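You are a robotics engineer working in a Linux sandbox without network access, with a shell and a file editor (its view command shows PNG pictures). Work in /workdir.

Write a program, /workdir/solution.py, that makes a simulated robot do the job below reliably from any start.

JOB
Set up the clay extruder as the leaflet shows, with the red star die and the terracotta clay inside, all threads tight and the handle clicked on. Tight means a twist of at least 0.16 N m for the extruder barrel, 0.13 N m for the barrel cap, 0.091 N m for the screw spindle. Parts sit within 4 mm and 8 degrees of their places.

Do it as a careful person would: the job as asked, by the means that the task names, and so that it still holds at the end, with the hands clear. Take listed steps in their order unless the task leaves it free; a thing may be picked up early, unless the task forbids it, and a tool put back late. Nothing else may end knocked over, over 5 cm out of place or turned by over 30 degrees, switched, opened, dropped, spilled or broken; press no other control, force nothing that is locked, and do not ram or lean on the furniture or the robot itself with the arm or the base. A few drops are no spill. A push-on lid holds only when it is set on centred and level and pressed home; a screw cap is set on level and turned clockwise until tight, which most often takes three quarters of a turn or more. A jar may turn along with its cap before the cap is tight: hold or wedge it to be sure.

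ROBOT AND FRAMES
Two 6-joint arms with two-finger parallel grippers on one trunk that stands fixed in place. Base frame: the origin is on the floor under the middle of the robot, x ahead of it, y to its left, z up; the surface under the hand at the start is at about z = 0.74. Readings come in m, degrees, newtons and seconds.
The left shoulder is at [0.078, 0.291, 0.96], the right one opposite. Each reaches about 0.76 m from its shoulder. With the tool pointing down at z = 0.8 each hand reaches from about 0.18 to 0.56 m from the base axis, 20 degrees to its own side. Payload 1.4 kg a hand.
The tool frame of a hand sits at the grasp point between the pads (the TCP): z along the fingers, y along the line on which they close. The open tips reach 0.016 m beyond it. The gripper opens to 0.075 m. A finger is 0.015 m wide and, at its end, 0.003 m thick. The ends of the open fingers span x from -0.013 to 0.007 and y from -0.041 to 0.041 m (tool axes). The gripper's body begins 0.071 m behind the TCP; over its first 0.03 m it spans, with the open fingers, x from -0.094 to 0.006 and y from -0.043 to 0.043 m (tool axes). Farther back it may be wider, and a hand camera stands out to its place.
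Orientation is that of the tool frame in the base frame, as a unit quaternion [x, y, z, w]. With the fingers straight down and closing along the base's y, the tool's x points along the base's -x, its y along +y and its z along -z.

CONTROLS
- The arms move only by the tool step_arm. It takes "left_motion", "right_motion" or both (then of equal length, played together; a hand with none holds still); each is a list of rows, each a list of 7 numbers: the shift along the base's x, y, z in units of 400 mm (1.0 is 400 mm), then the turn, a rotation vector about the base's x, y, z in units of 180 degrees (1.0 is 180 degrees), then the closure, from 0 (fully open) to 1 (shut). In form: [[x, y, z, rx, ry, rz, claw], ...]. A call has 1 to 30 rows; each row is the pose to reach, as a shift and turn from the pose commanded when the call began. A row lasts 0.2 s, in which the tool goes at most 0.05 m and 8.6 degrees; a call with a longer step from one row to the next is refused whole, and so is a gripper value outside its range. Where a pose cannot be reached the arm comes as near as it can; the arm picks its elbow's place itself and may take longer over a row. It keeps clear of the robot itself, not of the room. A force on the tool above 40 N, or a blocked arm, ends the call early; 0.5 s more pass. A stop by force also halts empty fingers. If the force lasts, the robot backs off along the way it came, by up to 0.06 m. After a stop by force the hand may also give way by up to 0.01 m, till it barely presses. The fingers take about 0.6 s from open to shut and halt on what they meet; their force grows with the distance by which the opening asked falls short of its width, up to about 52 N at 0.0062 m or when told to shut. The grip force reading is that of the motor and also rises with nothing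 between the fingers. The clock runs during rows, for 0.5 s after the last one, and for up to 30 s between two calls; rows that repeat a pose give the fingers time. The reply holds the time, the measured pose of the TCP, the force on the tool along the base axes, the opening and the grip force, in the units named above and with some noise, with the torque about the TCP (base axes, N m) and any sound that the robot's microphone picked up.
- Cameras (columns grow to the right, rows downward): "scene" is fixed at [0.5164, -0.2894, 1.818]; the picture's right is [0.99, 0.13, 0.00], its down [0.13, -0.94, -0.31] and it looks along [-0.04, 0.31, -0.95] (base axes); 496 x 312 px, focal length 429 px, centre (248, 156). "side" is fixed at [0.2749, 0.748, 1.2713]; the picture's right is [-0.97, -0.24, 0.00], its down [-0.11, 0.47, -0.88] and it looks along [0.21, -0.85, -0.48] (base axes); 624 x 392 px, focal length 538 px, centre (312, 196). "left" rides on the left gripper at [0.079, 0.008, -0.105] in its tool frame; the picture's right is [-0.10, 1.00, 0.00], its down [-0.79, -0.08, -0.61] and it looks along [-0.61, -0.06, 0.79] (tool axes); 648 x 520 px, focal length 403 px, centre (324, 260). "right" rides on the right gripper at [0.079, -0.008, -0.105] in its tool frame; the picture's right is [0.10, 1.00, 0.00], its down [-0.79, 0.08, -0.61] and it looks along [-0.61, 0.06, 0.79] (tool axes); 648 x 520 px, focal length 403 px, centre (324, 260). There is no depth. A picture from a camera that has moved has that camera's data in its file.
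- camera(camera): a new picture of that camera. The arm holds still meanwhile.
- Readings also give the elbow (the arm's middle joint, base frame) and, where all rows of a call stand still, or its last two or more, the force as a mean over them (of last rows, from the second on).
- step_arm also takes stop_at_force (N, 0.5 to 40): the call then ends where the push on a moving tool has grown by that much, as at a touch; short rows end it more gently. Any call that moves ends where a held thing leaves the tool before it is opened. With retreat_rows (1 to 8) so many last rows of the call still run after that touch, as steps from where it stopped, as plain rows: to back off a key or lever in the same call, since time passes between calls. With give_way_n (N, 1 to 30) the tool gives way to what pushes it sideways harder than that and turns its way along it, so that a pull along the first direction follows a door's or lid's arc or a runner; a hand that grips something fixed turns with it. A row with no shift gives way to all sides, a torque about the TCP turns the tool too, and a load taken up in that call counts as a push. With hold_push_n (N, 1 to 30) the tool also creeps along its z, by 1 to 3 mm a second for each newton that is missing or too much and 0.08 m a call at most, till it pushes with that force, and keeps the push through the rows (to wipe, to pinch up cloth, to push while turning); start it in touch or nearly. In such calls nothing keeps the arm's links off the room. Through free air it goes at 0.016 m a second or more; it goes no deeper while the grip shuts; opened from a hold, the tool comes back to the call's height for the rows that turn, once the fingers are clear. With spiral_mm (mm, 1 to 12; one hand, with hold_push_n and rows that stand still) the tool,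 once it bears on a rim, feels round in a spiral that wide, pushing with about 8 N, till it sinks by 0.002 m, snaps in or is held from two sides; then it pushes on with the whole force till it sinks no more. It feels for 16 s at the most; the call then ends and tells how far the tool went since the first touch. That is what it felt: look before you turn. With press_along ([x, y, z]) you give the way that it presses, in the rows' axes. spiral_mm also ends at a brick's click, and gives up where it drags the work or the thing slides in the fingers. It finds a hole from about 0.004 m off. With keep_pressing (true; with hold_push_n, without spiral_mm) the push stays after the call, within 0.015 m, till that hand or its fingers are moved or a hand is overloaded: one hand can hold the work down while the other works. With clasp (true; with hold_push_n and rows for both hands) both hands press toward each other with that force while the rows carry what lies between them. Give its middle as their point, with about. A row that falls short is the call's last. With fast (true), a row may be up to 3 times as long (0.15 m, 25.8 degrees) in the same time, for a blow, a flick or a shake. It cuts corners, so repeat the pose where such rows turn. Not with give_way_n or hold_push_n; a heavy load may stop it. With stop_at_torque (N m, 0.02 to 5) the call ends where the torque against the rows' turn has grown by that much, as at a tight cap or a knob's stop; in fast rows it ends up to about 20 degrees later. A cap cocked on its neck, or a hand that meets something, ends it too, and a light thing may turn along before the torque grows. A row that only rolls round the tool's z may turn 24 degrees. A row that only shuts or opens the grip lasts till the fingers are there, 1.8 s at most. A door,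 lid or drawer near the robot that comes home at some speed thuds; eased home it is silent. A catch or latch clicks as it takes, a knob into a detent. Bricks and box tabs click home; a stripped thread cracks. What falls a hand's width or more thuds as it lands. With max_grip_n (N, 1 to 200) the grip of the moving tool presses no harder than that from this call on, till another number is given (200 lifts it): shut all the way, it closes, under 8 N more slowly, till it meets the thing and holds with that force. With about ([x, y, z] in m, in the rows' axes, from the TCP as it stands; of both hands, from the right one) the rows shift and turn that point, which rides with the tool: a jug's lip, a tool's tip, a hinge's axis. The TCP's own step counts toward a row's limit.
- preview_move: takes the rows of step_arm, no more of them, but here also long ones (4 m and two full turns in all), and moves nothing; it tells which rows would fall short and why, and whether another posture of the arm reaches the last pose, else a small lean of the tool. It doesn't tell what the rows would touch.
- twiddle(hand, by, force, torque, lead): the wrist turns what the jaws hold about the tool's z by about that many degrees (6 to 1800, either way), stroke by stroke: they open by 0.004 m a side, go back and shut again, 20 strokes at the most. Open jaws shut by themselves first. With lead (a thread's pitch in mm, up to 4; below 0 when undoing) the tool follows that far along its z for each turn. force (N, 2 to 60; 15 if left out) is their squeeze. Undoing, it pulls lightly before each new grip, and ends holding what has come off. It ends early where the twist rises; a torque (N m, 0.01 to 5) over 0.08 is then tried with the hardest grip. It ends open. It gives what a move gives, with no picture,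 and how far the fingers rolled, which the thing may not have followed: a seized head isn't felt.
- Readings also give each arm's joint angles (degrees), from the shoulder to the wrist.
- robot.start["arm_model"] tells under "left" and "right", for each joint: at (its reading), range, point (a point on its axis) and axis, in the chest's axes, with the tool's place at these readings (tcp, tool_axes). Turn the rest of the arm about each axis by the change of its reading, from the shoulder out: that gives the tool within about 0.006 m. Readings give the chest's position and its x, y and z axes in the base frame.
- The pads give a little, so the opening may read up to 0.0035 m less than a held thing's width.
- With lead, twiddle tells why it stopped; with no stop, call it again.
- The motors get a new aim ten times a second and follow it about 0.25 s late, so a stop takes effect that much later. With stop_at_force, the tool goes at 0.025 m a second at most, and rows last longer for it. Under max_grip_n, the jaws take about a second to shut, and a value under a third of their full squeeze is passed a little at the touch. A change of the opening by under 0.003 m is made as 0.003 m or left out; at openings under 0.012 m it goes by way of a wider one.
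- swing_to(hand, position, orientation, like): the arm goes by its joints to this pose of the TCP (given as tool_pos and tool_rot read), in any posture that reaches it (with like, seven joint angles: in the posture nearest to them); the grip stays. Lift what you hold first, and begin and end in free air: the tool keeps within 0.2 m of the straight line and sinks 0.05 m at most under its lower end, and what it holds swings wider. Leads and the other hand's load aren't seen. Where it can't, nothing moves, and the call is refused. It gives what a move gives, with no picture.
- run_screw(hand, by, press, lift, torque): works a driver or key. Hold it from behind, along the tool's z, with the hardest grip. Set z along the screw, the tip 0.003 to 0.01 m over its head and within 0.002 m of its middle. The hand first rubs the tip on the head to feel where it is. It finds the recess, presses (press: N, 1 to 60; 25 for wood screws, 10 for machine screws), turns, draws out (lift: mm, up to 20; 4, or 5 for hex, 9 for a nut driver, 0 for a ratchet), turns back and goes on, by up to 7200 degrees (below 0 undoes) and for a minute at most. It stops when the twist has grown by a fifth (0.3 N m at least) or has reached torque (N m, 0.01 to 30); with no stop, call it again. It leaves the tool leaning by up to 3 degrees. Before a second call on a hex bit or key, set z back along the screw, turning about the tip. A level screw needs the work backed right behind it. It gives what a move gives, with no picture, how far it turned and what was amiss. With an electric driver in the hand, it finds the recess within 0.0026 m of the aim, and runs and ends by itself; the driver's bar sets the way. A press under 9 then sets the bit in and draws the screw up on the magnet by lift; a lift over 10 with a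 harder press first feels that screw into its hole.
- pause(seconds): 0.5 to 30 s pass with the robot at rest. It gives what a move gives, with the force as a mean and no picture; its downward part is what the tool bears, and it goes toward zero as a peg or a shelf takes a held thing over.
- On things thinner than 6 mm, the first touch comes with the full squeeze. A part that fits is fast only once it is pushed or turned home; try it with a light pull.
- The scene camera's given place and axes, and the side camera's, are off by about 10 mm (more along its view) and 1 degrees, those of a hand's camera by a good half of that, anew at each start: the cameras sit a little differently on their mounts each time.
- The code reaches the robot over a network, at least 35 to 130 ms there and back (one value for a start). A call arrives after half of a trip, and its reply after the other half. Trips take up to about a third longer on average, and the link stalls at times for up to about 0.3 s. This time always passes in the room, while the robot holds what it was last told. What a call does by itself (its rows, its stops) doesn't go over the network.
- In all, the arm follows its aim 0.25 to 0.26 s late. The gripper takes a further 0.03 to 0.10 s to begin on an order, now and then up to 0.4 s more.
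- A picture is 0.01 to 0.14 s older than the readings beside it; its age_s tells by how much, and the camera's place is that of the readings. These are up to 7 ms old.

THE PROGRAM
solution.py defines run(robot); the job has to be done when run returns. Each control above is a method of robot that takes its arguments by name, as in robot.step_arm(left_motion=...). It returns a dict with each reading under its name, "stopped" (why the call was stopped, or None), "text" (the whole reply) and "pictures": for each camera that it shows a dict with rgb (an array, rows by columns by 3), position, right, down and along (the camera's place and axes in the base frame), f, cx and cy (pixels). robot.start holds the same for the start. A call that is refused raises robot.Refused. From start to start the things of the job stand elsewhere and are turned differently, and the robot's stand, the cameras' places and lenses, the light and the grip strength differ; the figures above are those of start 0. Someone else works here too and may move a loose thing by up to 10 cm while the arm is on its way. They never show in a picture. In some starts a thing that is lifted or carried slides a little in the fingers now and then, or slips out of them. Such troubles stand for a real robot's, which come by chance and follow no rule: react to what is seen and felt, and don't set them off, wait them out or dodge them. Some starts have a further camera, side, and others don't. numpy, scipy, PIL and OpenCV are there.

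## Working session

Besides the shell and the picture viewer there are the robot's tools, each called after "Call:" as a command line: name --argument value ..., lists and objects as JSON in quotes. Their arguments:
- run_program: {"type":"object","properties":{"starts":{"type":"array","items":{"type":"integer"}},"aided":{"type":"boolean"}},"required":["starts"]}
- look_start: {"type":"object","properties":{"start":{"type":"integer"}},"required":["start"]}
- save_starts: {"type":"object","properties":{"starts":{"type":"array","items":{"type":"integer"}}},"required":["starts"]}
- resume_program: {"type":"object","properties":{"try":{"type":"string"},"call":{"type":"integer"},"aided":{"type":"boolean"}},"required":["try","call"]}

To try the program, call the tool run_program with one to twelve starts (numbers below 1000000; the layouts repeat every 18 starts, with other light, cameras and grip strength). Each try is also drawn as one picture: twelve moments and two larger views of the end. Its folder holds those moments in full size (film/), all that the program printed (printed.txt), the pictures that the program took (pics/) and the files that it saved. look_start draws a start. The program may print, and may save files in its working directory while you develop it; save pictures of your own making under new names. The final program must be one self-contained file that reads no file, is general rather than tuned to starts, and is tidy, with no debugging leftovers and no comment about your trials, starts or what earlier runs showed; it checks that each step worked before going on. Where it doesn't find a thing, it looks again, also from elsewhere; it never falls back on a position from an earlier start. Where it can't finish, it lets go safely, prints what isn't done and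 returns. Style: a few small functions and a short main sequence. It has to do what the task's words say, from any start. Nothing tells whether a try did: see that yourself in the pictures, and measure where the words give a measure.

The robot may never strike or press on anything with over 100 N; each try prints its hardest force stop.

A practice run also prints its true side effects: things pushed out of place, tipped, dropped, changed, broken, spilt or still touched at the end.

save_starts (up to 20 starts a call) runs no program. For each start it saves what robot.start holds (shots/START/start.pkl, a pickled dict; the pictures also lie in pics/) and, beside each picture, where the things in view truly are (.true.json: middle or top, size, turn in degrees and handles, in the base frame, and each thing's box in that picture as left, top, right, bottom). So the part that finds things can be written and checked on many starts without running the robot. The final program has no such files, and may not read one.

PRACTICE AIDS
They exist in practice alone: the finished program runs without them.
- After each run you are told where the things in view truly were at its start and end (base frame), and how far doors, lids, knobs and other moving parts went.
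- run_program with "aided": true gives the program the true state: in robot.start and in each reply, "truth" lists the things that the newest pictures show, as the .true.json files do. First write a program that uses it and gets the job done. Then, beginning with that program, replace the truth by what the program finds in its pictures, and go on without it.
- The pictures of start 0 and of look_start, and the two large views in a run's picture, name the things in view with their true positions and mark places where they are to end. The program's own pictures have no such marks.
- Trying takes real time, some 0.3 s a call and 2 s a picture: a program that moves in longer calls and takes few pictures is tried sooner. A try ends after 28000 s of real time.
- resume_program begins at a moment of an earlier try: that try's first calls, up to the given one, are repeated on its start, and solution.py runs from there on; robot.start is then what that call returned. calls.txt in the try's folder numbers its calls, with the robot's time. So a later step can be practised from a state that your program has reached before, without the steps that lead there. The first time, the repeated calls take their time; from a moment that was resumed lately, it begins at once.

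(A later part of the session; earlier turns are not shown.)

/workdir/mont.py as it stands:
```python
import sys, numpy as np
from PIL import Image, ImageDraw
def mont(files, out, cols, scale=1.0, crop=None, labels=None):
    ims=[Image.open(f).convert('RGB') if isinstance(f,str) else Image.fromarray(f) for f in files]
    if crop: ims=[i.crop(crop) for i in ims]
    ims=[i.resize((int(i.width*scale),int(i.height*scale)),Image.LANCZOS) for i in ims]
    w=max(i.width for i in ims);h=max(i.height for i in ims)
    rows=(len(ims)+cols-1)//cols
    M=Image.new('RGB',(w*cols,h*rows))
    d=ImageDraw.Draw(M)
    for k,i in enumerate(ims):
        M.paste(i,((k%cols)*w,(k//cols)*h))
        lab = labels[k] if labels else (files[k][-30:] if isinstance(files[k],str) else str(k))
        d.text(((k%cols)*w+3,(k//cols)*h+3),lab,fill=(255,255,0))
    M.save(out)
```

```bash
cd /workdir; cat > kin1.py <<'E'
import numpy as np, math
from scipy.spatial.transform import Rotation as Rot
def Rz(a): c,s=math.cos(math.radians(a)),math.sin(math.radians(a)); return np.array([[c,-s,0],[s,c,0],[0,0,1.]])
def Ry(a): c,s=math.cos(math.radians(a)),math.sin(math.radians(a)); return np.array([[c,0,s],[0,1.,0],[-s,0,c]])
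def Rx(a): c,s=math.cos(math.radians(a)),math.sin(math.radians(a)); return np.array([[1.,0,0],[0,c,-s],[0,s,c]])
def tool(yaw,pitch): return Rz(yaw)@Ry(180-pitch)
LO=np.array([-148,-88,2,-88,2,-118.]); HI=np.array([173,118,175,88,178,118.])
def ik(hand,p,R):
    sg=1 if hand=='left' else -1
    W=np.asarray(p)-R@np.array([0.044,0,0.1663])-np.array([0.06,0.3*sg,0.96])
    az=math.atan2(W[1],W[0]); Ra=Rz(-math.degrees(az))@R
    z=Ra[:,2]
    pitch=math.atan2(-z[2],z[0]); side=math.asin(np.clip(z[1],-1,1))
    if pitch<-math.pi/2: pitch+=2*math.pi
    r=math.hypot(W[0],W[1])-0.02-0.074*math.cos(pitch); h=W[2]+0.074*math.sin(pitch)
    a,b=0.264,math.hypot(0.245,0.06); d=math.hypot(r,h)
    slack=a+b-d
    d=min(d,a+b-1e-6)
    bend=math.pi-math.acos((a*a+b*b-d*d)/(2*a*b))
    q2=math.atan2(r,h)-math.acos((a*a+d*d-b*b)/(2*a*d))
    q4=bend+math.atan2(0.06,0.245)
    q5=pitch-(q2+q4-math.pi/2)
    M=(Ry(math.degrees(pitch))@Rz(math.degrees(side))@Ry(90)).T@Ra
    roll=math.atan2(M[1,0],M[0,0])
    q=np.degrees([-sg*az,q2,q4,q5,math.pi/2+sg*side,-sg*roll])
    return q,slack
def margin(hand,p,R):
    q,s=ik(hand,p,R)
    return min(np.min(q-LO),np.min(HI-q),s*500)
if __name__=='__main__':
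    np.set_printoptions(precision=1,suppress=True,linewidth=200)
    print(ik('left',[0.5677, 0.0459, 0.9267],Rot.from_quat([-0.006, 0.78, -0.013, 0.626]).as_matrix()),[35.3, 33.3, 0.0, 108.7, -36.9, 123.6, 10.0])
    print(ik('right',[0.2689, -0.4592, 0.9611],Rot.from_quat([0.004, 1.0, -0.002, -0.002]).as_matrix()),[-32.1, 6.1, 0.0, 102.5, 71.5, 90.3, -31.5])
    def rng(h,p,pitch,m=4):
        ok=[y for y in range(-180,180,5) if margin(h,p,tool(y,pitch))>m]
        if not ok: return '      -      '
        segs=[];a=ok[0]
        for u,v in zip(ok,ok[1:]+[None]):
            if v!=u+5: segs.append(f'{a}..{u}'); a=v
        return ','.join(segs).center(13)
    for D in (0.40,0.455,0.517,0.561):
        print('D',D)
        for z in (0.81,0.86,0.90,0.96,1.0):
            print('  z',z,' | '.join(f'{pt}:'+rng('left',[0.06+D,0.3,z],pt) for pt in (0,15,25,35,45,60,75,90)))
    print('table')
    for D in (0.15,0.2,0.25,0.3,0.35,0.4,0.45,0.5,0.55,0.6,0.65,0.7,0.72):
        print('  D',D,' | '.join(f'{pt}:'+rng('left',[0.06+D,0.3,0.76],pt) for pt in (-45,-30,-15,0,15,25,35,45)))
E
python3 kin1.py
```

```text
(array([ 35.3,  33.3, 108.7, -36.9, 123.6,  10.1]), 0.16704809086259448) [35.3, 33.3, 0.0, 108.7, -36.9, 123.6, 10.0]
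(array([-32.1,   6.1, 102.5,  71.5,  90.3, -31.6]), 0.14716870744411192) [-32.1, 6.1, 0.0, 102.5, 71.5, 90.3, -31.5]
D 0.4
  z 0.81 0:  -115..115   | 15:  -110..110   | 25:  -105..105   | 35:  -100..100   | 45:   -95..95    | 60:   -85..85    | 75:-70..-20,20..70 | 90:      -      
  z 0.86 0:  -115..115   | 15:  -110..110   | 25:  -105..105   | 35:  -100..100   | 45:   -95..95    | 60:   -85..85    | 75:   -70..70    | 90:      -      
  z 0.9 0:  -115..115   | 15:  -110..110   | 25:  -105..105   | 35:  -100..100   | 45:   -95..95    | 60:   -85..85    | 75:   -70..70    | 90:-55..-55,55..55
  z 0.96 0:-115..-40,40..115 | 15:  -100..100   | 25:   -90..90    | 35:   -85..85    | 45:   -85..85    | 60:   -80..80    | 75:   -70..70    | 90:   -55..55   
  z 1.0 0:      -       | 15:   -70..70    | 25:   -75..75    | 35:   -75..75    | 45:   -75..75    | 60:   -75..75    | 75:   -70..70    | 90:   -55..55   
D 0.455
  z 0.81 0:  -115..115   | 15:  -110..110   | 25:  -105..105   | 35:  -100..100   | 45:   -95..95    | 60:   -85..85    | 75:   -75..75    | 90:      -      
  z 0.86 0:  -115..115   | 15:  -110..110   | 25:  -105..105   | 35:  -100..100   | 45:   -90..90    | 60:   -85..85    | 75:   -75..75    | 90:-60..-55,55..60
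  z 0.9 0:-115..-40,40..115 | 15:  -110..110   | 25:   -95..95    | 35:   -90..90    | 45:   -85..85    | 60:   -80..80    | 75:   -75..75    | 90:-60..-35,35..60
  z 0.96 0:      -       | 15:   -70..70    | 25:   -75..75    | 35:   -80..80    | 45:   -80..80    | 60:   -75..75    | 75:   -70..70    | 90:   -60..60   
  z 1.0 0:      -       | 15:   -20..20    | 25:   -60..60    | 35:   -70..70    | 45:   -70..70    | 60:   -70..70    | 75:   -70..70    | 90:   -60..60   
D 0.517
  z 0.81 0:-115..-90,90..115 | 15:   -95..95    | 25:   -85..85    | 35:   -85..85    | 45:   -85..85    | 60:   -80..80    | 75:   -75..75    | 90:-65..-45,45..65
  z 0.86 0:-115..-105,105..115 | 15:   -60..60    | 25:   -75..75    | 35:   -80..80    | 45:   -80..80    | 60:   -80..80    | 75:   -75..75    | 90:-65..-25,25..65
  z 0.9 0:      -       | 15:      -       | 25:   -65..65    | 35:   -70..70    | 45:   -75..75    | 60:   -75..75    | 75:   -75..75    | 90:   -65..65   
  z 0.96 0:      -       | 15:      -       | 25:   -35..35    | 35:   -60..60    | 45:   -65..65    | 60:   -70..70    | 75:   -70..70    | 90:   -65..65   
  z 1.0 0:      -       | 15:      -       | 25:      -       | 35:   -45..45    | 45:   -60..60    | 60:   -65..65    | 75:   -70..70    | 90:   -65..65   
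D 0.561
  z 0.81 0:      -       | 15:      -       | 25:   -45..45    | 35:   -60..60    | 45:   -65..65    | 60:   -70..70    | 75:   -70..70    | 90:-65..-20,20..65
  z 0.86 0:      -       | 15:      -       | 25:   -30..30    | 35:   -55..55    | 45:   -65..65    | 60:   -70..70    | 75:   -70..70    | 90:   -65..65   
  z 0.9 0:      -       | 15:      -       | 25:      -       | 35:   -50..50    | 45:   -60..60    | 60:   -65..65    | 75:   -70..70    | 90:   -65..65   
  z 0.96 0:      -       | 15:      -       | 25:      -       | 35:   -30..30    | 45:   -50..50    | 60:   -60..60    | 75:   -65..65    | 90:   -65..65   
  z 1.0 0:      -       | 15:      -       | 25:      -       | 35:      -       | 45:   -40..40    | 60:   -55..55    | 75:   -65..65    | 90:   -65..65   
tableTraceback (most recent call last):
  File "/workdir/kin1.py", line 47, in <module>
    print('  D',D,' | '.join(f'{pt}:'+rng('left',[0.06+D,0.3,0.76],pt) for pt in (-45,-30,-15,0,15,25,35,45)))
                  ~~~~~~~~~~^^^^^^^^^^^^^^^^^^^^^^^^^^^^^^^^^^^^^^^^^^^^^^^^^^^^^^^^^^^^^^^^^^^^^^^^^^^^^^^^^
  File "/workdir/kin1.py", line 47, in <genexpr>
    print('  D',D,' | '.join(f'{pt}:'+rng('left',[0.06+D,0.3,0.76],pt) for pt in (-45,-30,-15,0,15,25,35,45)))
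                                      ~~~^^^^^^^^^^^^^^^^^^^^^^^^^^^^^
  File "/workdir/kin1.py", line 35, in rng
    ok=[y for y in range(-180,180,5) if margin(h,p,tool(y,pitch))>m]
                                        ~~~~~~^^^^^^^^^^^^^^^^^^^
  File "/workdir/kin1.py", line 28, in margin
    q,s=ik(hand,p,R)
        ~~^^^^^^^^^^
  File "/workdir/kin1.py", line 19, in ik
    bend=math.pi-math.acos((a*a+b*b-d*d)/(2*a*b))
                 ~~~~~~~~~^^^^^^^^^^^^^^^^^^^^^^^
ValueError: math domain error
```

```bash
cd /workdir; sed -i 's/d=min(d,a+b-1e-6)/d=max(0.02,min(d,a+b-1e-6))/' kin1.py; python3 kin1.py | sed -n '/table/,$p'
```

```text
table
  D 0.15 -45:  -140..140   | -30:  -130..130   | -15:  -125..125   | 0:  -125..125   | 15:  -110..110   | 25:-100..-50,50..100 | 35:-85..-60,60..85 | 45:-70..-55,55..70
  D 0.2 -45:  -140..140   | -30:  -135..135   | -15:  -135..135   | 0:  -125..125   | 15:  -110..110   | 25:  -100..100   | 35:-90..-35,35..90 | 45:-80..-45,45..80
  D 0.25 -45:  -140..140   | -30:  -135..135   | -15:  -130..130   | 0:  -120..120   | 15:  -110..110   | 25:  -105..105   | 35:   -95..95    | 45:-85..-20,20..85
  D 0.3 -45:-135..-40,40..135 | -30:  -130..130   | -15:  -125..125   | 0:  -120..120   | 15:  -110..110   | 25:  -105..105   | 35:   -95..95    | 45:   -90..90   
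  D 0.35 -45:-130..-60,60..130 | -30:-125..-15,15..125 | -15:  -125..125   | 0:  -120..120   | 15:  -110..110   | 25:  -105..105   | 35:  -100..100   | 45:   -90..90   
  D 0.4 -45:-125..-70,70..125 | -30:-125..-50,50..125 | -15:  -120..120   | 0:  -115..115   | 15:  -110..110   | 25:  -105..105   | 35:  -100..100   | 45:   -95..95   
  D 0.45 -45:-125..-85,85..125 | -30:-125..-70,70..125 | -15:-120..-50,50..120 | 0:  -115..115   | 15:  -110..110   | 25:  -105..105   | 35:  -100..100   | 45:   -95..95   
  D 0.5 -45:-120..-95,95..120 | -30:-120..-90,90..120 | -15:-120..-85,85..120 | 0:-115..-55,55..115 | 15:  -110..110   | 25:  -105..105   | 35:   -95..95    | 45:   -90..90   
  D 0.55 -45:-120..-110,110..120 | -30:-120..-110,110..120 | -15:-120..-110,110..120 | 0:      -       | 15:      -       | 25:   -65..65    | 35:   -70..70    | 45:   -75..75   
  D 0.6 -45:-120..-120,120..120 | -30:      -       | -15:      -       | 0:      -       | 15:      -       | 25:      -       | 35:   -40..40    | 45:   -55..55   
  D 0.65 -45:      -       | -30:      -       | -15:      -       | 0:      -       | 15:      -       | 25:      -       | 35:      -       | 45:   -25..25   
  D 0.7 -45:      -       | -30:      -       | -15:      -       | 0:      -       | 15:      -       | 25:      -       | 35:      -       | 45:      -      
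  D 0.72 -45:      -       | -30:      -       | -15:      -       | 0:      -       | 15:      -       | 25:      -       | 35:      -       | 45:      -      
```

```bash
cd /workdir; cat > lib0.py <<'E'
import numpy as np, pickle, math
from scipy.spatial.transform import Rotation as Rot
E
sed -n '3,/^if __name__/p' kin1.py | grep -v '^if __name__' >> lib0.py
cat >> lib0.py <<'E'
LOG=[]
def dump(): pickle.dump(LOG,open('log.pkl','wb'))
class Arm:
    def __init__(s, robot, hand):
        s.r=robot; s.h=hand; s.last=robot.start; s.claw=0
    def pos(s): return np.array(s.last[s.h+'_tool_pos'])
    def rot(s): return Rot.from_quat(s.last[s.h+'_tool_rot']).as_matrix()
    def rows(s, rows, **k):
        s.last=s.r.step_arm(**{s.h+'_motion':rows},**k); return s.last
    def shift(s, d, rv=(0,0,0), claw=None, step=0.03, hold=0, **k):
        d=np.array(d,float); rv=np.array(rv,float)
        if claw is not None: s.claw=claw
        n=max(1,int(math.ceil(max(np.linalg.norm(d)/step,np.degrees(np.linalg.norm(rv))/7))))
        while n>0:
            m=min(n,30-hold); f=m/n
            rows=[[*(d*f*i/m/0.4),*(rv*f*i/m/math.pi),s.claw] for i in range(1,m+1)]
            rows+=[rows[-1]]*hold
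            s.rows([[float(x) for x in r] for r in rows],**k)
            d=d*(1-f); rv=rv*(1-f); n-=m
            if s.last['stopped']: print('stopped',s.last['stopped']); break
        return s.last
    def go(s,p,R=None,**k):
        R=R if R is not None else s.rot()
        return s.shift(np.array(p)-s.pos(),Rot.from_matrix(R@s.rot().T).as_rotvec(),**k)
    def snap(s,tag,cam=None):
        cam=cam or s.h
        r=s.r.camera(camera=cam)
        LOG.append(dict(tag=tag,cam=cam,pic=r['pictures'][cam],truth=r.get('truth'),read={k:v for k,v in s.last.items() if k not in('pictures','truth','text')}))
        return r
    def info(s):
        l=s.last;h=s.h
        return f"t={l['t']} p={np.round(s.pos()*1000,1)} F={l[h+'_force']} M={l[h+'_moment']} gap={l[h+'_finger_gap']} gf={l[h+'_gripper_force']} q={l[h+'_joint angles']}"
CAM=np.array([0.079,0,-0.105])
def view(target,yaw,pitch,dist,off=12):
    R=tool(yaw,pitch); a=math.radians(37.6-off)
    return np.array(target)-dist*(R@np.array([-math.sin(a),0,math.cos(a)]))-R@CAM,R
E
cat lib0.py > solution.py; cat >> solution.py <<'E'
def run(robot):
    T={x['name']:x for x in robot.start['truth']}
    c=np.array(T['extruder stand']['centre'])
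    L=Arm(robot,'left'); Rr=Arm(robot,'right')
    L.go([0.3,0.45,1.0],tool(20,10)); Rr.go([0.3,-0.4,1.0],tool(-10,10))
    L.snap('scene','scene')
    rng=np.random.default_rng(int(c[0]*1000+c[1]*77777))
    for A,base in ((L,0.3),(Rr,-0.3)):
        az=math.degrees(math.atan2(c[1]-base,c[0]-0.06)); n=0; tries=0
        home=A.pos(),A.rot()
        while n<(22 if A is L else 10) and tries<5000:
            tries+=1
            p,R=view(c+rng.uniform(-.02,.02,3),az+rng.uniform(-60,60),rng.uniform(-5,45),rng.uniform(0.17,0.32))
            if margin(A.h,p,R)<6 or p[2]<0.85: continue
            p0,R0=A.pos(),A.rot(); rv=Rot.from_matrix(R@R0.T).as_rotvec()
            if min(margin(A.h,p0+(p-p0)*f,Rot.from_rotvec(rv*f).as_matrix()@R0) for f in np.linspace(.1,1,10))<3: continue
            A.go(p,R,hold=2); n+=1
            print(A.h,n,np.round((A.pos()-p)*1000,1),np.round(np.degrees(Rot.from_matrix(A.rot()@R.T).as_rotvec()),1),A.last['stopped'])
            A.snap('stand')
        A.go(*home)
    dump()
E
```

```text
(no output)
```

Call:
run_program --starts '[0,2,9]' --aided true

```text
start 0: the program ran to its end; ended at 89 s after 69 calls; force stops 0; side effects: none; picture: runs/004_start0/film.png
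truly, at the start (base frame, m): star die middle [0.417, 0.231, 0.746], turned 12.0 degrees; terracotta clay roll middle [0.62, 0.171, 0.765], turned -174.0 degrees; brass piston middle [0.517, -0.14, 0.751], turned -46.0 degrees; extruder barrel middle [0.594, 0.253, 0.759], turned -176.0 degrees; barrel cap middle [0.617, -0.208, 0.751], turned -57.0 degrees; screw spindle middle [0.43, -0.179, 0.753], turned -119.0 degrees; tee handle middle [0.375, 0.129, 0.752], turned 101.0 degrees; square die middle [0.475, 0.23, 0.746], turned -70.0 degrees; stamper channel middle [0.48, -0.541, 0.762], turned -86.0 degrees; strap die middle [0.475, 0.29, 0.746], turned -70.0 degrees; extruder stand middle [0.512, 0.05, 0.773], turned -90.0 degrees; letter e block middle [0.555, -0.51, 0.754], turned -90.0 degrees; letter a block middle [0.555, -0.57, 0.754], turned 86.0 degrees; spindle block middle [0.55, -0.075, 0.755], turned -90.0 degrees; stamper cradle middle [0.495, -0.75, 0.755], turned -90.0 degrees
truly, at the end (base frame, m): star die middle [0.417, 0.231, 0.746], turned 12.0 degrees; terracotta clay roll middle [0.62, 0.171, 0.765], turned -174.0 degrees; brass piston middle [0.517, -0.14, 0.751], turned -46.0 degrees; extruder barrel middle [0.594, 0.253, 0.759], turned -176.0 degrees; barrel cap middle [0.617, -0.208, 0.751], turned -57.0 degrees; screw spindle middle [0.43, -0.179, 0.753], turned -119.0 degrees; tee handle middle [0.375, 0.129, 0.752], turned 101.0 degrees; stamper channel middle [0.48, -0.541, 0.762], turned -86.0 degrees; strap die middle [0.475, 0.29, 0.746], turned -70.0 degrees; square die middle [0.475, 0.23, 0.746], turned -70.0 degrees; letter e block middle [0.555, -0.51, 0.754], turned -90.0 degrees; letter a block middle [0.555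, -0.57, 0.754], turned 86.0 degrees
left 1 [3.2 4.1 5.5] [-0.3 -0.  -2.1] None
left 2 [ 3.3 -1.5  3. ] [ 0.8 -2.4 -0.9] None
left 3 [-0.7 -2.7  0. ] [1.6 1.2 1.7] None
left 4 [ 0.2  2.3 -0.6] [-0.1 -0.7  0.2] None
left 5 [2.9 1.9 6. ] [-2.4 -1.  -1.5] None
left 6 [-1.8 -2.6 -1.3] [-0.3  0.5 -0.2] None
left 7 [-0.9 -0.1 -9.4] [ 2.3 -0.6  1.9] None
left 8 [ 1.6  1.4 -5.2] [-0.2  0.5 -1.5] None
left 9 [-2.1 -0.6 10.4] [-0.1 -0.8  0.2] None
left 10 [1.3 1.1 0.2] [ 0.4 -1.4  1.8] None
left 11 [-0.3 -0.5  1.8] [-2.3 -0.7 -1.5] None
left 12 [ -2.    2.1 -11.4] [-0.5  2.2  0.2] None
left 13 [ 1.1 -3.8 11.2] [-0.1 -2.3  1.4] None
left 14 [ 0.2  0.5 -1.5] [ 0.7 -0.2 -0. ] None
left 15 [ -2.9   0.4 -13.5] [ 2.5  1.3 -0.2] None
left 16 [ 5.3 -0.9  4.6] [ 0.7 -0.  -1.1] None
left 17 [-2.8  0.2  9.4] [-0.6 -2.   1.5] None
left 18 [ 2.  -1.3  3.7] [ 0.7  0.3 -0.2] None
left 19 [-3.6  2.7 -3.8] [0.5 0.  0.4] None
left 20 [  0.9   0.5 -10.4] [-0.5  1.6 -2. ] None
left 21 [ 3.6 -0.1 11.3] [-2.  -2.2  1.3] None
left 22 [-2.4 -1.8  2.6] [ 0.3 -0.2 -1.7] None
right 1 [ 1.1 -1.6  8.8] [ 1.2 -2.  -1.2] None
right 2 [ 0.4  2.8 -8.6] [-1.3  1.2 -1. ] None
right 3 [ 3.6  0.8 15.8] [ 0.2 -1.4  1. ] None
right 4 [-1.9  2.  -0.1] [ 0.6 -2.3 -1.1] None
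right 5 [-0.1  3.7  2.2] [0.8 0.1 1.7] None
right 6 [  0.6   0.1 -18.4] [-1.   1.8 -0.4] None
right 7 [-2.5 -6.6 -2.4] [-1.   0.9  0.1] None
right 8 [ 2.2 -0.8 15.2] [ 1.  -2.2 -0.5] None
right 9 [ 1.7  6.4 -0.4] [1.1 0.4 0.5] None
right 10 [ -2.6  -5.  -11.5] [-2.5  0.4 -1.7] None

start 2: the program ran to its end; ended at 78 s after 69 calls; force stops 0; side effects: none; picture: runs/004_start2/film.png
truly, at the start (base frame, m): star die middle [0.484, 0.381, 0.746], turned 152.0 degrees; terracotta clay roll middle [0.382, 0.273, 0.765], turned -44.0 degrees; brass piston middle [0.721, 0.172, 0.751], turned -42.0 degrees; extruder barrel middle [0.629, 0.367, 0.759], turned 42.0 degrees; barrel cap middle [0.679, -0.062, 0.751], turned -166.0 degrees; screw spindle middle [0.447, 0.151, 0.753], turned 173.0 degrees; tee handle middle [0.447, 0.038, 0.752], turned -56.0 degrees; extruder stand middle [0.512, 0.25, 0.773], turned -90.0 degrees; square die middle [0.475, 0.43, 0.746], turned -70.0 degrees; spindle block middle [0.55, 0.125, 0.755], turned -90.0 degrees; strap die middle [0.475, 0.49, 0.746], turned -70.0 degrees; stamper channel middle [0.48, -0.341, 0.762], turned -86.0 degrees; letter e block middle [0.555, -0.31, 0.754], turned -90.0 degrees
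truly, at the end (base frame, m): star die middle [0.484, 0.381, 0.746], turned 152.0 degrees; terracotta clay roll middle [0.382, 0.273, 0.765], turned -44.0 degrees; brass piston middle [0.721, 0.172, 0.751], turned -42.0 degrees; extruder barrel middle [0.629, 0.367, 0.759], turned 42.0 degrees; barrel cap middle [0.679, -0.062, 0.751], turned -166.0 degrees; screw spindle middle [0.447, 0.151, 0.753], turned 173.0 degrees; tee handle middle [0.525, -0.005, 0.752], turned -65.0 degrees; stamper channel middle [0.48, -0.341, 0.762], turned -86.0 degrees; square die middle [0.475, 0.43, 0.746], turned -70.0 degrees; strap die middle [0.475, 0.49, 0.746], turned -70.0 degrees; stamper cradle middle [0.495, -0.55, 0.755], turned -90.0 degrees; letter a block middle [0.555, -0.37, 0.754], turned 86.0 degrees; letter e block middle [0.555, -0.31, 0.754], turned -90.0 degrees; extruder stand middle [0.512, 0.25, 0.773], turned -90.0 degrees
left 1 [-2.1  1.5  2.2] [-1.1  0.3 -1.9] None
left 2 [ 5.3 -3.8 -5.5] [-0.2  0.4  0.5] None
left 3 [0.2 0.7 3.5] [ 0.7 -2.8  0.8] None
left 4 [ 1.  -0.5 -2.2] [0.5 2.  0.2] None
left 5 [ 4.8  0.8 -0. ] [-0.6 -1.1  0.2] None
left 6 [-3.   1.1  2.4] [-0.2  1.1 -1.6] None
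left 7 [-3.8  0.4  4.5] [ 1.8 -1.6 -0.2] None
left 8 [ 2.3 -3.6  2.9] [0.9 0.3 1.1] None
left 9 [ -1.2   1.3 -11.1] [ 1.   2.7 -0. ] None
left 10 [0.  1.6 3.2] [ 0.1 -1.6 -1.3] None
left 11 [ -1.4  -1.4 -13.6] [1.5 1.7 1.2] None
left 12 [-0.2 -4.2  9.9] [-1.1  0.  -0.8] None
left 13 [1.5 4.9 7.4] [-0.2 -2.7  0.3] None
left 14 [-0.1  1.6 -8. ] [0.7 2.4 0.3] None
left 15 [ 1.  -2.1 -2.8] [-1.1 -0.1 -1.8] None
left 16 [-1.   0.8  0.5] [0.5 1.  0. ] None
left 17 [-2.8 -0.2  1.9] [-0.4 -0.3  1.8] None
left 18 [ 0.6 -2.7  8.7] [-1.6 -2.  -1.7] None
left 19 [ 4.5  0.4 -1.5] [-1.8  1.  -0.4] None
left 20 [-0.5  3.5  2.1] [ 1.9 -0.9  0.9] None
left 21 [0.5 1.7 2.8] [-0.2 -0.1  0.4] None
left 22 [ -3.1  -2.7 -10.9] [-0.1  2.8  0.3] None
right 1 [ 2.2 -8.1  8.3] [ 0.3 -0.4  0.5] None
right 2 [0.1 8.8 6.5] [ 1.1 -1.3  0.5] None
right 3 [ 6.5 -4.1 -4.8] [-1.1 -0.4 -0.6] None
right 4 [ -7.6   0.7 -25.6] [-0.7  2.3  2.5] None
right 5 [3.5 7.6 5.8] [ 1.6 -0.8 -0.6] None
right 6 [-2.2 -4.3 -6.3] [-1.9  0.9  0.7] None
right 7 [ 1.8 -1.8  2.6] [-0.2  0.  -2.2] None
right 8 [ 1.4  0.2 23.3] [ 2.  -2.1  1.8] None
right 9 [-3.3  0.8  0.8] [-0.1 -0.6 -1.3] None
right 10 [ 3.7 -0.8  0.7] [-0.3 -0.3 -0.9] None

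start 9: the program ran to its end; ended at 84 s after 69 calls; force stops 0; side effects: none; picture: runs/004_start9/film.png
truly, at the start (base frame, m): star die middle [0.456, -0.044, 0.746], turned -68.0 degrees; terracotta clay roll middle [0.459, 0.288, 0.765], turned 24.0 degrees; brass piston middle [0.54, -0.111, 0.751], turned -128.0 degrees; extruder barrel middle [0.633, 0.314, 0.759], turned -30.0 degrees; barrel cap middle [0.438, 0.068, 0.751], turned -115.0 degrees; screw spindle middle [0.687, 0.167, 0.753], turned 103.0 degrees; tee handle middle [0.387, -0.087, 0.752], turned 127.0 degrees; strap die middle [0.525, 0.34, 0.746], turned -70.0 degrees; square die middle [0.525, 0.28, 0.746], turned -70.0 degrees; spindle block middle [0.6, -0.025, 0.755], turned -90.0 degrees; extruder stand middle [0.562, 0.1, 0.773], turned -90.0 degrees
truly, at the end (base frame, m): star die middle [0.456, -0.044, 0.746], turned -68.0 degrees; terracotta clay roll middle [0.459, 0.288, 0.765], turned 24.0 degrees; brass piston middle [0.54, -0.111, 0.751], turned -128.0 degrees; extruder barrel middle [0.633, 0.314, 0.759], turned -30.0 degrees; barrel cap middle [0.438, 0.068, 0.751], turned -115.0 degrees; screw spindle middle [0.687, 0.167, 0.753], turned 103.0 degrees; tee handle middle [0.387, -0.087, 0.752], turned 127.0 degrees; stamper channel middle [0.53, -0.491, 0.762], turned -86.0 degrees; strap die middle [0.525, 0.34, 0.746], turned -70.0 degrees; square die middle [0.525, 0.28, 0.746], turned -70.0 degrees; letter e block middle [0.605, -0.46, 0.754], turned -90.0 degrees; letter a block middle [0.605, -0.52, 0.754], turned 86.0 degrees
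left 1 [ 7.3  0.5 14.3] [-0.6 -3.3  0.9] None
left 2 [2.3 1.6 2. ] [ 1.6 -0.8 -0.3] None
left 3 [ -0.6  -3.3 -10.6] [1.7 2.2 1.2] None
left 4 [ 0.7  2.6 10. ] [-1.2 -2.3 -0.6] None
left 5 [  3.7  -0.3 -13.6] [ 1.6 -0.4  1.3] None
left 6 [-5.5  0.5 14.6] [-1.1 -1.2 -1.4] None
left 7 [ 1.6 -2.   0.4] [ 1.6 -1.4  1.1] None
left 8 [ -4.9  -1.  -18.5] [ 0.1  3.9 -1.6] None
left 9 [ 5.1  1.9 19.8] [-2.3 -1.6  2.1] None
left 10 [ -2.5   3.6 -12.8] [ 1.1  3.  -0.1] None
left 11 [ 2.8 -3.6 10.1] [-2.2 -2.8 -2. ] None
left 12 [ -4.4   2.7 -16.5] [0.8 4.  0.2] None
left 13 [ 1.  -3.8  2. ] [-0.1 -0.5  1.4] None
left 14 [ 0.9  1.4 12.5] [-1.2 -2.   0.1] None
left 15 [ 1.8 -2.1  1. ] [-1.4  0.7 -0.1] None
left 16 [ -2.3   4.  -17.1] [ 0.6  3.3 -1. ] None
left 17 [ 2.1 -4.   4.6] [ 1.2 -0.4 -0.4] None
left 18 [-1.2  2.3 12. ] [-0.5 -2.6  1.8] None
left 19 [0.1 0.4 1.9] [-1.8  0.7 -1.5] None
left 20 [  0.4  -1.1 -12.2] [1.5 0.7 1.7] None
left 21 [-0.2  0.7  9.7] [-0.8 -1.7  0.4] None
left 22 [ 0.1 -0.8  4.1] [-1.3  0.3 -0.9] None
right 1 [ 8.8 -8.   9.2] [ 1.2 -1.1  0.6] None
right 2 [-2.6  4.3  1.8] [ 1.8 -0.9  2.3] None
right 3 [2.2 0.6 2.2] [-0.7 -1.  -2.3] None
right 4 [ -3.1  -1.  -20.3] [-1.1  2.7  2.3] None
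right 5 [-0.  -1.1 15.8] [ 1.3 -1.8 -0.1] None
right 6 [ 1.5  2.5 -4.3] [-0.3 -1.3 -2.2] None
right 7 [  0.   -2.4 -10.9] [-1.1  1.8  2.1] None
right 8 [-2.8  3.1 10.5] [ 1.3 -1.4 -1.5] None
right 9 [ 4.9  1.7 12.8] [ 0.1 -0.7 -0.4] None
right 10 [-2.8 -3.9 -6.1] [1.5 0.4 1.7] None
```

```bash
cd /workdir; ls runs/004_start0; python3 -c "
from mont import *
import pickle
ims=[]
for s in (0,2,9):
    L=pickle.load(open(f'runs/004_start{s}/log.pkl','rb'))
    ims+=[L[i]['pic']['rgb'][::-1,::-1] for i in (1,2,3,4,24)]
mont(ims,'v/a.png',5,0.6)
"
```

```text
calls.txt
film
film.png
log.pkl
pics
printed.txt
solution.py
```

View /workdir/v/a.png

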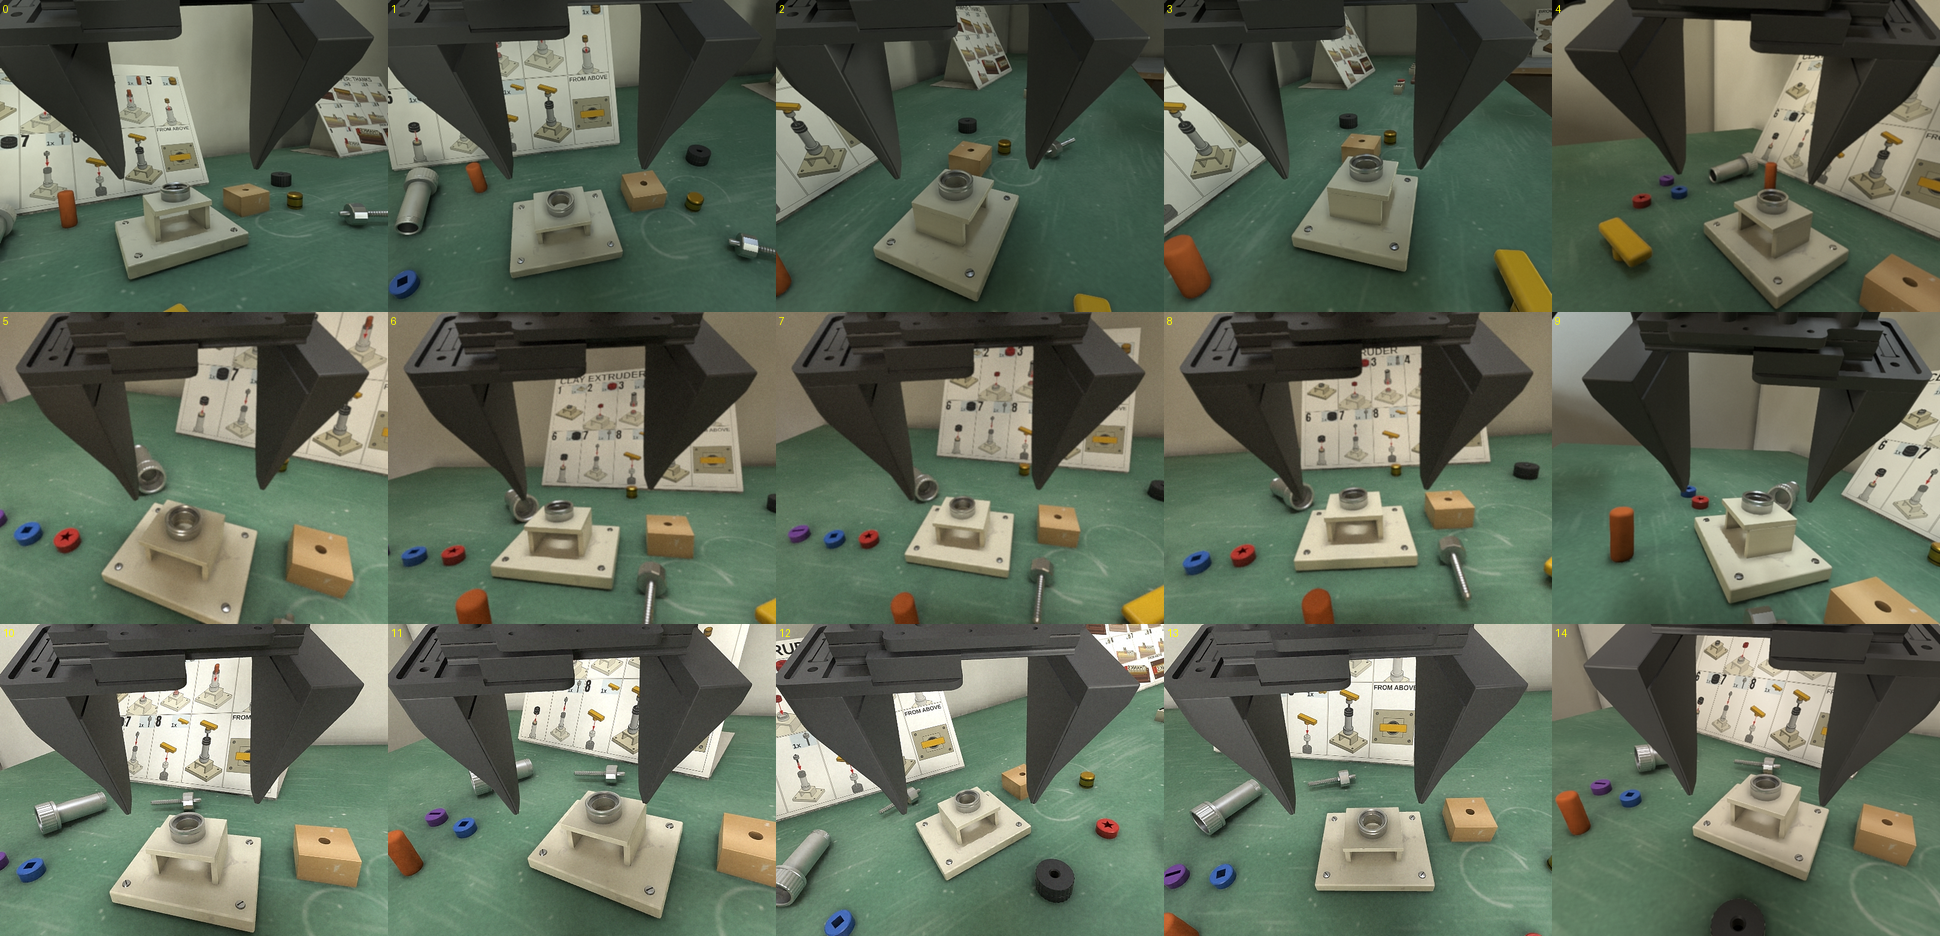

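```bash
cd /workdir; cat > zoom.py <<'E'
import numpy as np, cv2, pickle
from PIL import Image
def zoom(rgb, box, k, pts=None, flip=True, grid=False, lines=None):
    x0,y0,x1,y1=[int(v) for v in box]
    pad=200; im=cv2.copyMakeBorder(np.ascontiguousarray(rgb),pad,pad,pad,pad,cv2.BORDER_CONSTANT)
    im=cv2.resize(im[y0+pad:y1+pad,x0+pad:x1+pad],None,fx=k,fy=k,interpolation=cv2.INTER_CUBIC)
    for P,col in (pts or []):
        for u,v in P:
            if np.isfinite(u) and np.isfinite(v) and abs(u)<5000 and abs(v)<5000:
                cv2.circle(im,(int(round((u-x0+.5)*k-.5)),int(round((v-y0+.5)*k-.5))),1,col,-1)
    if flip: im=np.ascontiguousarray(im[::-1,::-1])
    if grid:
        H,W=im.shape[:2]
        for u in range((x0//20+1)*20,x1,20):
            X=int((u-x0+.5)*k); X=W-1-X if flip else X
            cv2.line(im,(X,0),(X,8),(255,255,0)); cv2.putText(im,str(u),(X-10,20),0,0.35,(255,255,0))
        for v in range((y0//20+1)*20,y1,20):
            Y=int((v-y0+.5)*k); Y=H-1-Y if flip else Y
            cv2.line(im,(0,Y),(8,Y),(255,255,0)); cv2.putText(im,str(v),(10,Y+4),0,0.35,(255,255,0))
    return im
E
python3 -c "
from mont import *; from zoom import *
L=pickle.load(open('runs/004_start9/log.pkl','rb'))
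Image.fromarray(zoom(L[1]['pic']['rgb'],(200,0,480,230),5,grid=True)).save('v/a.png')
"
```

```text
(no output)
```

View /workdir/v/a.png

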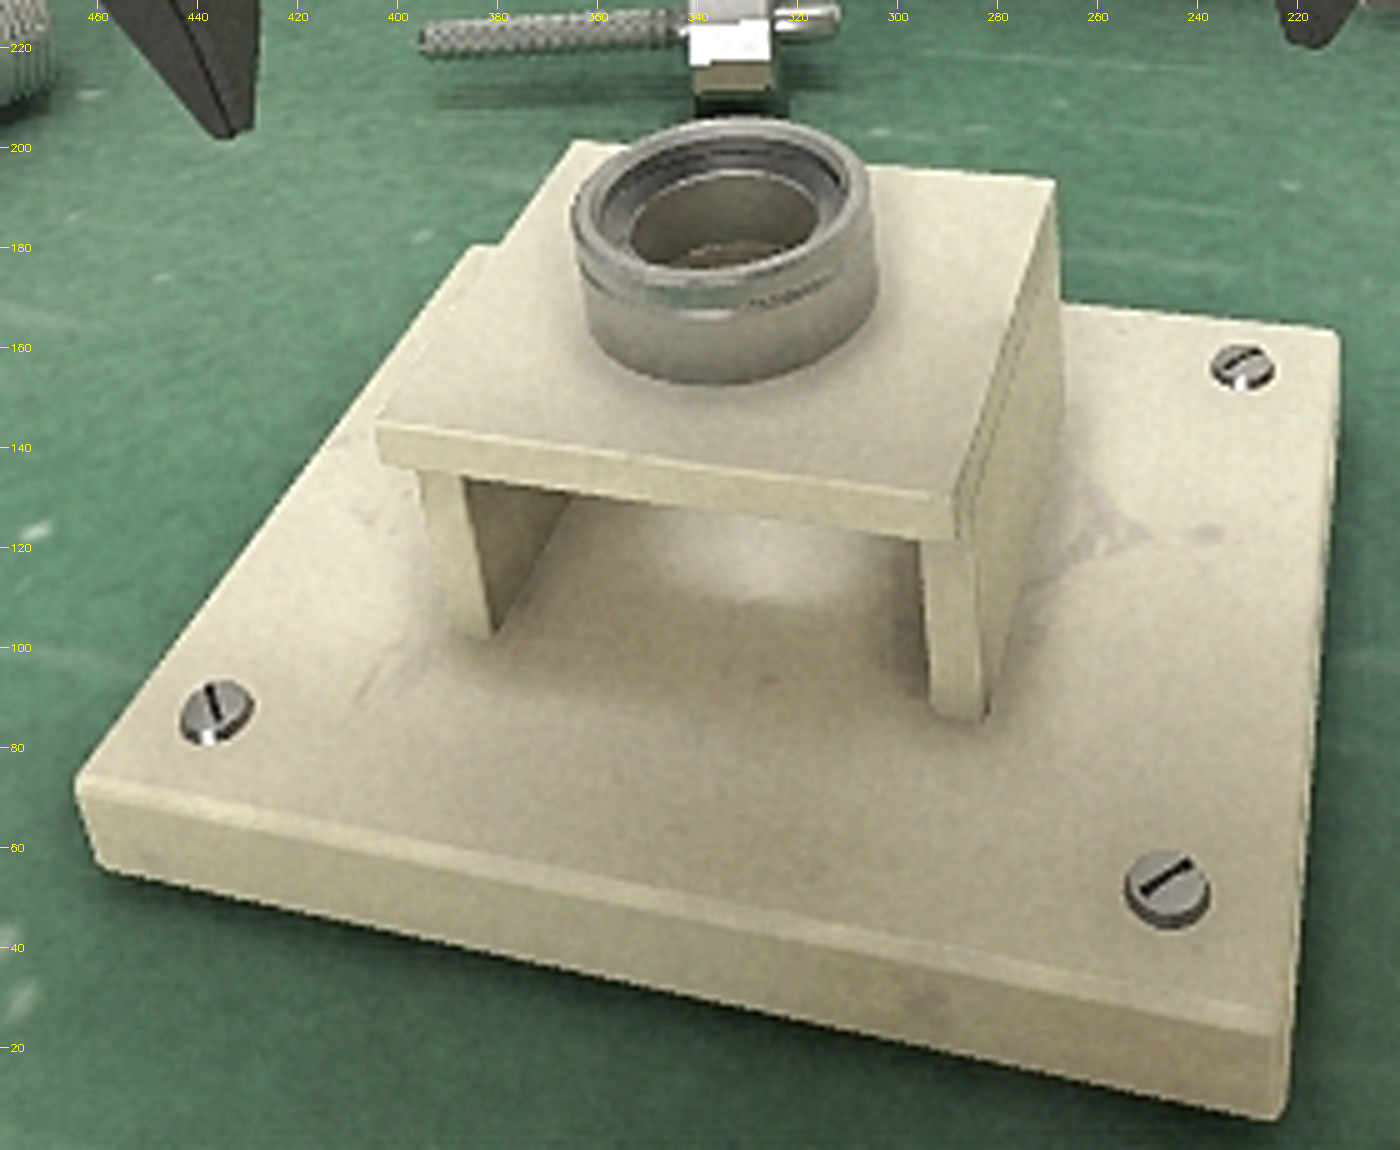

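```bash
cd /workdir; cat > t_pnp.py <<'E'
import numpy as np, pickle
from scipy.optimize import least_squares
from scipy.spatial.transform import Rotation as Rot
L=pickle.load(open('runs/004_start9/log.pkl','rb')); c=L[1]['pic']
def px(X,Y): return np.array([480-(X+.5)/5,230-(Y+.5)/5])
obs={'nlt':(73,776),'nlb':(98,867),'nrb':(1286,1122),'nrt':(1292,1030),'frt':(1342,331),'flt':(474,242),'s1':(217,708),'s2':(1168,885),'s3':(1243,364),
'bnl':(376,424),'bnr':(955,496),'bfr':(1054,182),'bfl':(575,141),'bnlb':(382,464),'bnrb':(958,539),'neck':(720,197),'l1':(452,634),'l2':(492,639),'l3':(931,713),'l4':(987,721)}
def model(g):
    h,sx,sy,sh,bx,by,bh,bt,ox,nz,lx,ly1,ly2=g; a,b=.0525,.065
    return {'nlt':(-a,b,h),'nlb':(-a,b,0),'nrb':(-a,-b,0),'nrt':(-a,-b,h),'frt':(a,-b,h),'flt':(a,b,h),'s1':(-sx,sy,sh),'s2':(-sx,-sy,sh),'s3':(sx,-sy,sh),
    'bnl':(ox-bx,by,bh),'bnr':(ox-bx,-by,bh),'bfr':(ox+bx,-by,bh),'bfl':(ox+bx,by,bh),'bnlb':(ox-bx,by,bt),'bnrb':(ox-bx,-by,bt),'neck':(ox,0,nz),
    'l1':(ox-lx,ly1,h),'l2':(ox-lx,ly2,h),'l3':(ox-lx,-ly2,h),'l4':(ox-lx,-ly1,h)}
R0=np.array([c['right'],c['down'],c['along']]).T; p0=c['position']-[.5625,.1,.74]
def proj(x,P):
    R=Rot.from_rotvec(x[:3]).as_matrix()@R0; d=(np.array(P)-p0-x[3:6])@R
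    return d[...,:2]/d[...,2:]*c['f']+[c['cx'],c['cy']]
def res(x):
    m=model(x[6:]); return np.concatenate([proj(x,m[k])-px(*v) for k,v in obs.items()]+[[(x[15]-.066)*1e3,(x[9]-x[6]-.002)*1e3]])
r=least_squares(res,np.r_[np.zeros(6),.012,.04,.053,.014,.03,.03,.05,.045,0,.066,.02,.03,.025])
np.set_printoptions(precision=2,suppress=True)
print(np.degrees(r.x[:3]),r.x[3:6]*1e3); print(dict(zip('h,sx,sy,sh,bx,by,bh,bt,ox,nz,lx,ly1,ly2'.split(','),np.round(r.x[6:]*1e3,1).tolist()))); print(r.fun)
d=np.linalg.norm((np.array([r.x[14],0,.066])-p0-r.x[3:6])@(Rot.from_rotvec(r.x[:3]).as_matrix()@R0)[:,2]); print('mm/zoompx',d/403.1/5*1e3, 300*d/403.1/5*1e3, 245*d/403.1/5*1e3)
E
python3 t_pnp.py
python3 - <<'E'
import numpy as np, pickle, json, cv2
from mont import *
# colour statistics
rows=[]
for st in range(18):
    s=pickle.load(open(f'shots/{st}/start.pkl','rb'))
    for cam in ('scene','left'):
        im=s['pictures'][cam]['rgb'].astype(float)
        lg=np.log(im+6); a=lg[...,1]-lg[...,0]; b=lg[...,1]-lg[...,2]
        m=(a>0.15)&(b>0)
        print(st,cam,np.median(im[m],0),np.round(np.percentile(a[m],[5,50,95]),2),np.round(np.percentile(b[m],[5,50,95]),2),end=' | ')
    print()
E
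```

```text
[ 4.61 -0.5  -2.26] [-7.05  2.15 -2.16]
{'h': 13.7, 'sx': 41.3, 'sy': 53.0, 'sh': 15.1, 'bx': 28.5, 'by': 31.6, 'bh': 51.0, 'bt': 45.5, 'ox': -3.5, 'nz': 64.6, 'lx': 20.6, 'ly1': 31.8, 'ly2': 26.1}
[ 0.41 -0.25  0.04 -0.09  0.04 -0.89  0.92  1.08  0.55  0.22  0.3   0.23
 -0.06  0.11 -0.14  0.04  0.11  0.34  0.6   0.78  0.37 -0.38  0.35 -0.29
  0.16 -0.33  0.15  0.58  0.38 -0.59 -0.79  1.   -0.52 -0.04 -1.4  -0.53
 -1.23 -0.38 -0.36 -0.51 -1.39 -0.61]
mm/zoompx 0.1116064223639983 33.481926709199485 27.343573479179586
0 scene [ 75. 100.  81.] [0.21 0.26 0.3 ] [0.15 0.19 0.27] | 0 left [ 85. 120.  97.] [0.28 0.32 0.36] [0.17 0.2  0.25] | 
1 scene [114. 141. 111.] [0.16 0.19 0.24] [0.19 0.22 0.26] | 1 left [112. 145. 118.] [0.2  0.24 0.28] [0.16 0.19 0.22] | 
2 scene [ 89. 117.  93.] [0.19 0.25 0.29] [0.18 0.22 0.28] | 2 left [ 95. 127. 100.] [0.21 0.25 0.3 ] [0.18 0.22 0.26] | 
3 scene [ 93. 121.  99.] [0.2  0.25 0.29] [0.17 0.2  0.24] | 3 left [104. 136. 112.] [0.2  0.25 0.29] [0.15 0.19 0.24] | 
4 scene [66. 88. 72.] [0.22 0.27 0.31] [0.15 0.19 0.26] | 4 left [67. 85. 68.] [0.18 0.22 0.26] [0.17 0.22 0.3 ] | 
5 scene [ 93. 113.  89.] [0.15 0.17 0.2 ] [0.2  0.23 0.27] | 5 left [ 94. 122.  98.] [0.21 0.25 0.29] [0.18 0.21 0.24] | 
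6 scene [ 90. 113.  87.] [0.17 0.21 0.25] [0.21 0.25 0.29] | 6 left [117. 140. 101.] [0.15 0.17 0.21] [0.27 0.31 0.36] | 
7 scene [ 83. 112.  93.] [0.23 0.28 0.32] [0.15 0.17 0.21] | 7 left [ 80. 108.  90.] [0.24 0.29 0.33] [0.15 0.18 0.22] | 
8 scene [ 90. 119.  97.] [0.21 0.26 0.29] [0.17 0.2  0.24] | 8 left [ 98. 131. 104.] [0.22 0.26 0.3 ] [0.18 0.21 0.24] | 
9 scene [100. 127. 101.] [0.18 0.23 0.26] [0.2  0.23 0.26] | 9 left [111. 145. 118.] [0.21 0.26 0.3 ] [0.16 0.19 0.23] | 
10 scene [ 99. 133. 113.] [0.2  0.27 0.31] [0.11 0.15 0.23] | 10 left [116. 155. 136.] [0.22 0.27 0.31] [0.1  0.12 0.19] | 
11 scene [81. 99. 74.] [0.16 0.19 0.22] [0.25 0.27 0.3 ] | 11 left [113. 145. 111.] [0.19 0.24 0.27] [0.23 0.25 0.28] | 
12 scene [ 91. 124. 102.] [0.22 0.28 0.32] [0.13 0.18 0.24] | 12 left [116. 155. 131.] [0.23 0.28 0.32] [0.13 0.17 0.21] | 
13 scene [100. 135. 104.] [0.22 0.28 0.32] [0.2  0.24 0.29] | 13 left [123. 162. 124.] [0.2  0.25 0.29] [0.22 0.25 0.28] | 
14 scene [ 79. 103.  82.] [0.2  0.25 0.28] [0.18 0.21 0.27] | 14 left [102. 135. 109.] [0.2  0.25 0.29] [0.17 0.21 0.25] | 
15 scene [ 85. 114.  95.] [0.23 0.28 0.32] [0.15 0.18 0.23] | 15 left [101. 136. 110.] [0.23 0.29 0.32] [0.18 0.21 0.25] | 
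16 scene [ 77. 100.  80.] [0.19 0.24 0.27] [0.17 0.2  0.24] | 16 left [102. 133. 103.] [0.2  0.25 0.28] [0.21 0.24 0.28] | 
17 scene [ 86. 117.  98.] [0.23 0.29 0.33] [0.14 0.17 0.22] | 17 left [ 90. 122.  99.] [0.23 0.28 0.32] [0.17 0.2  0.24] | 
```

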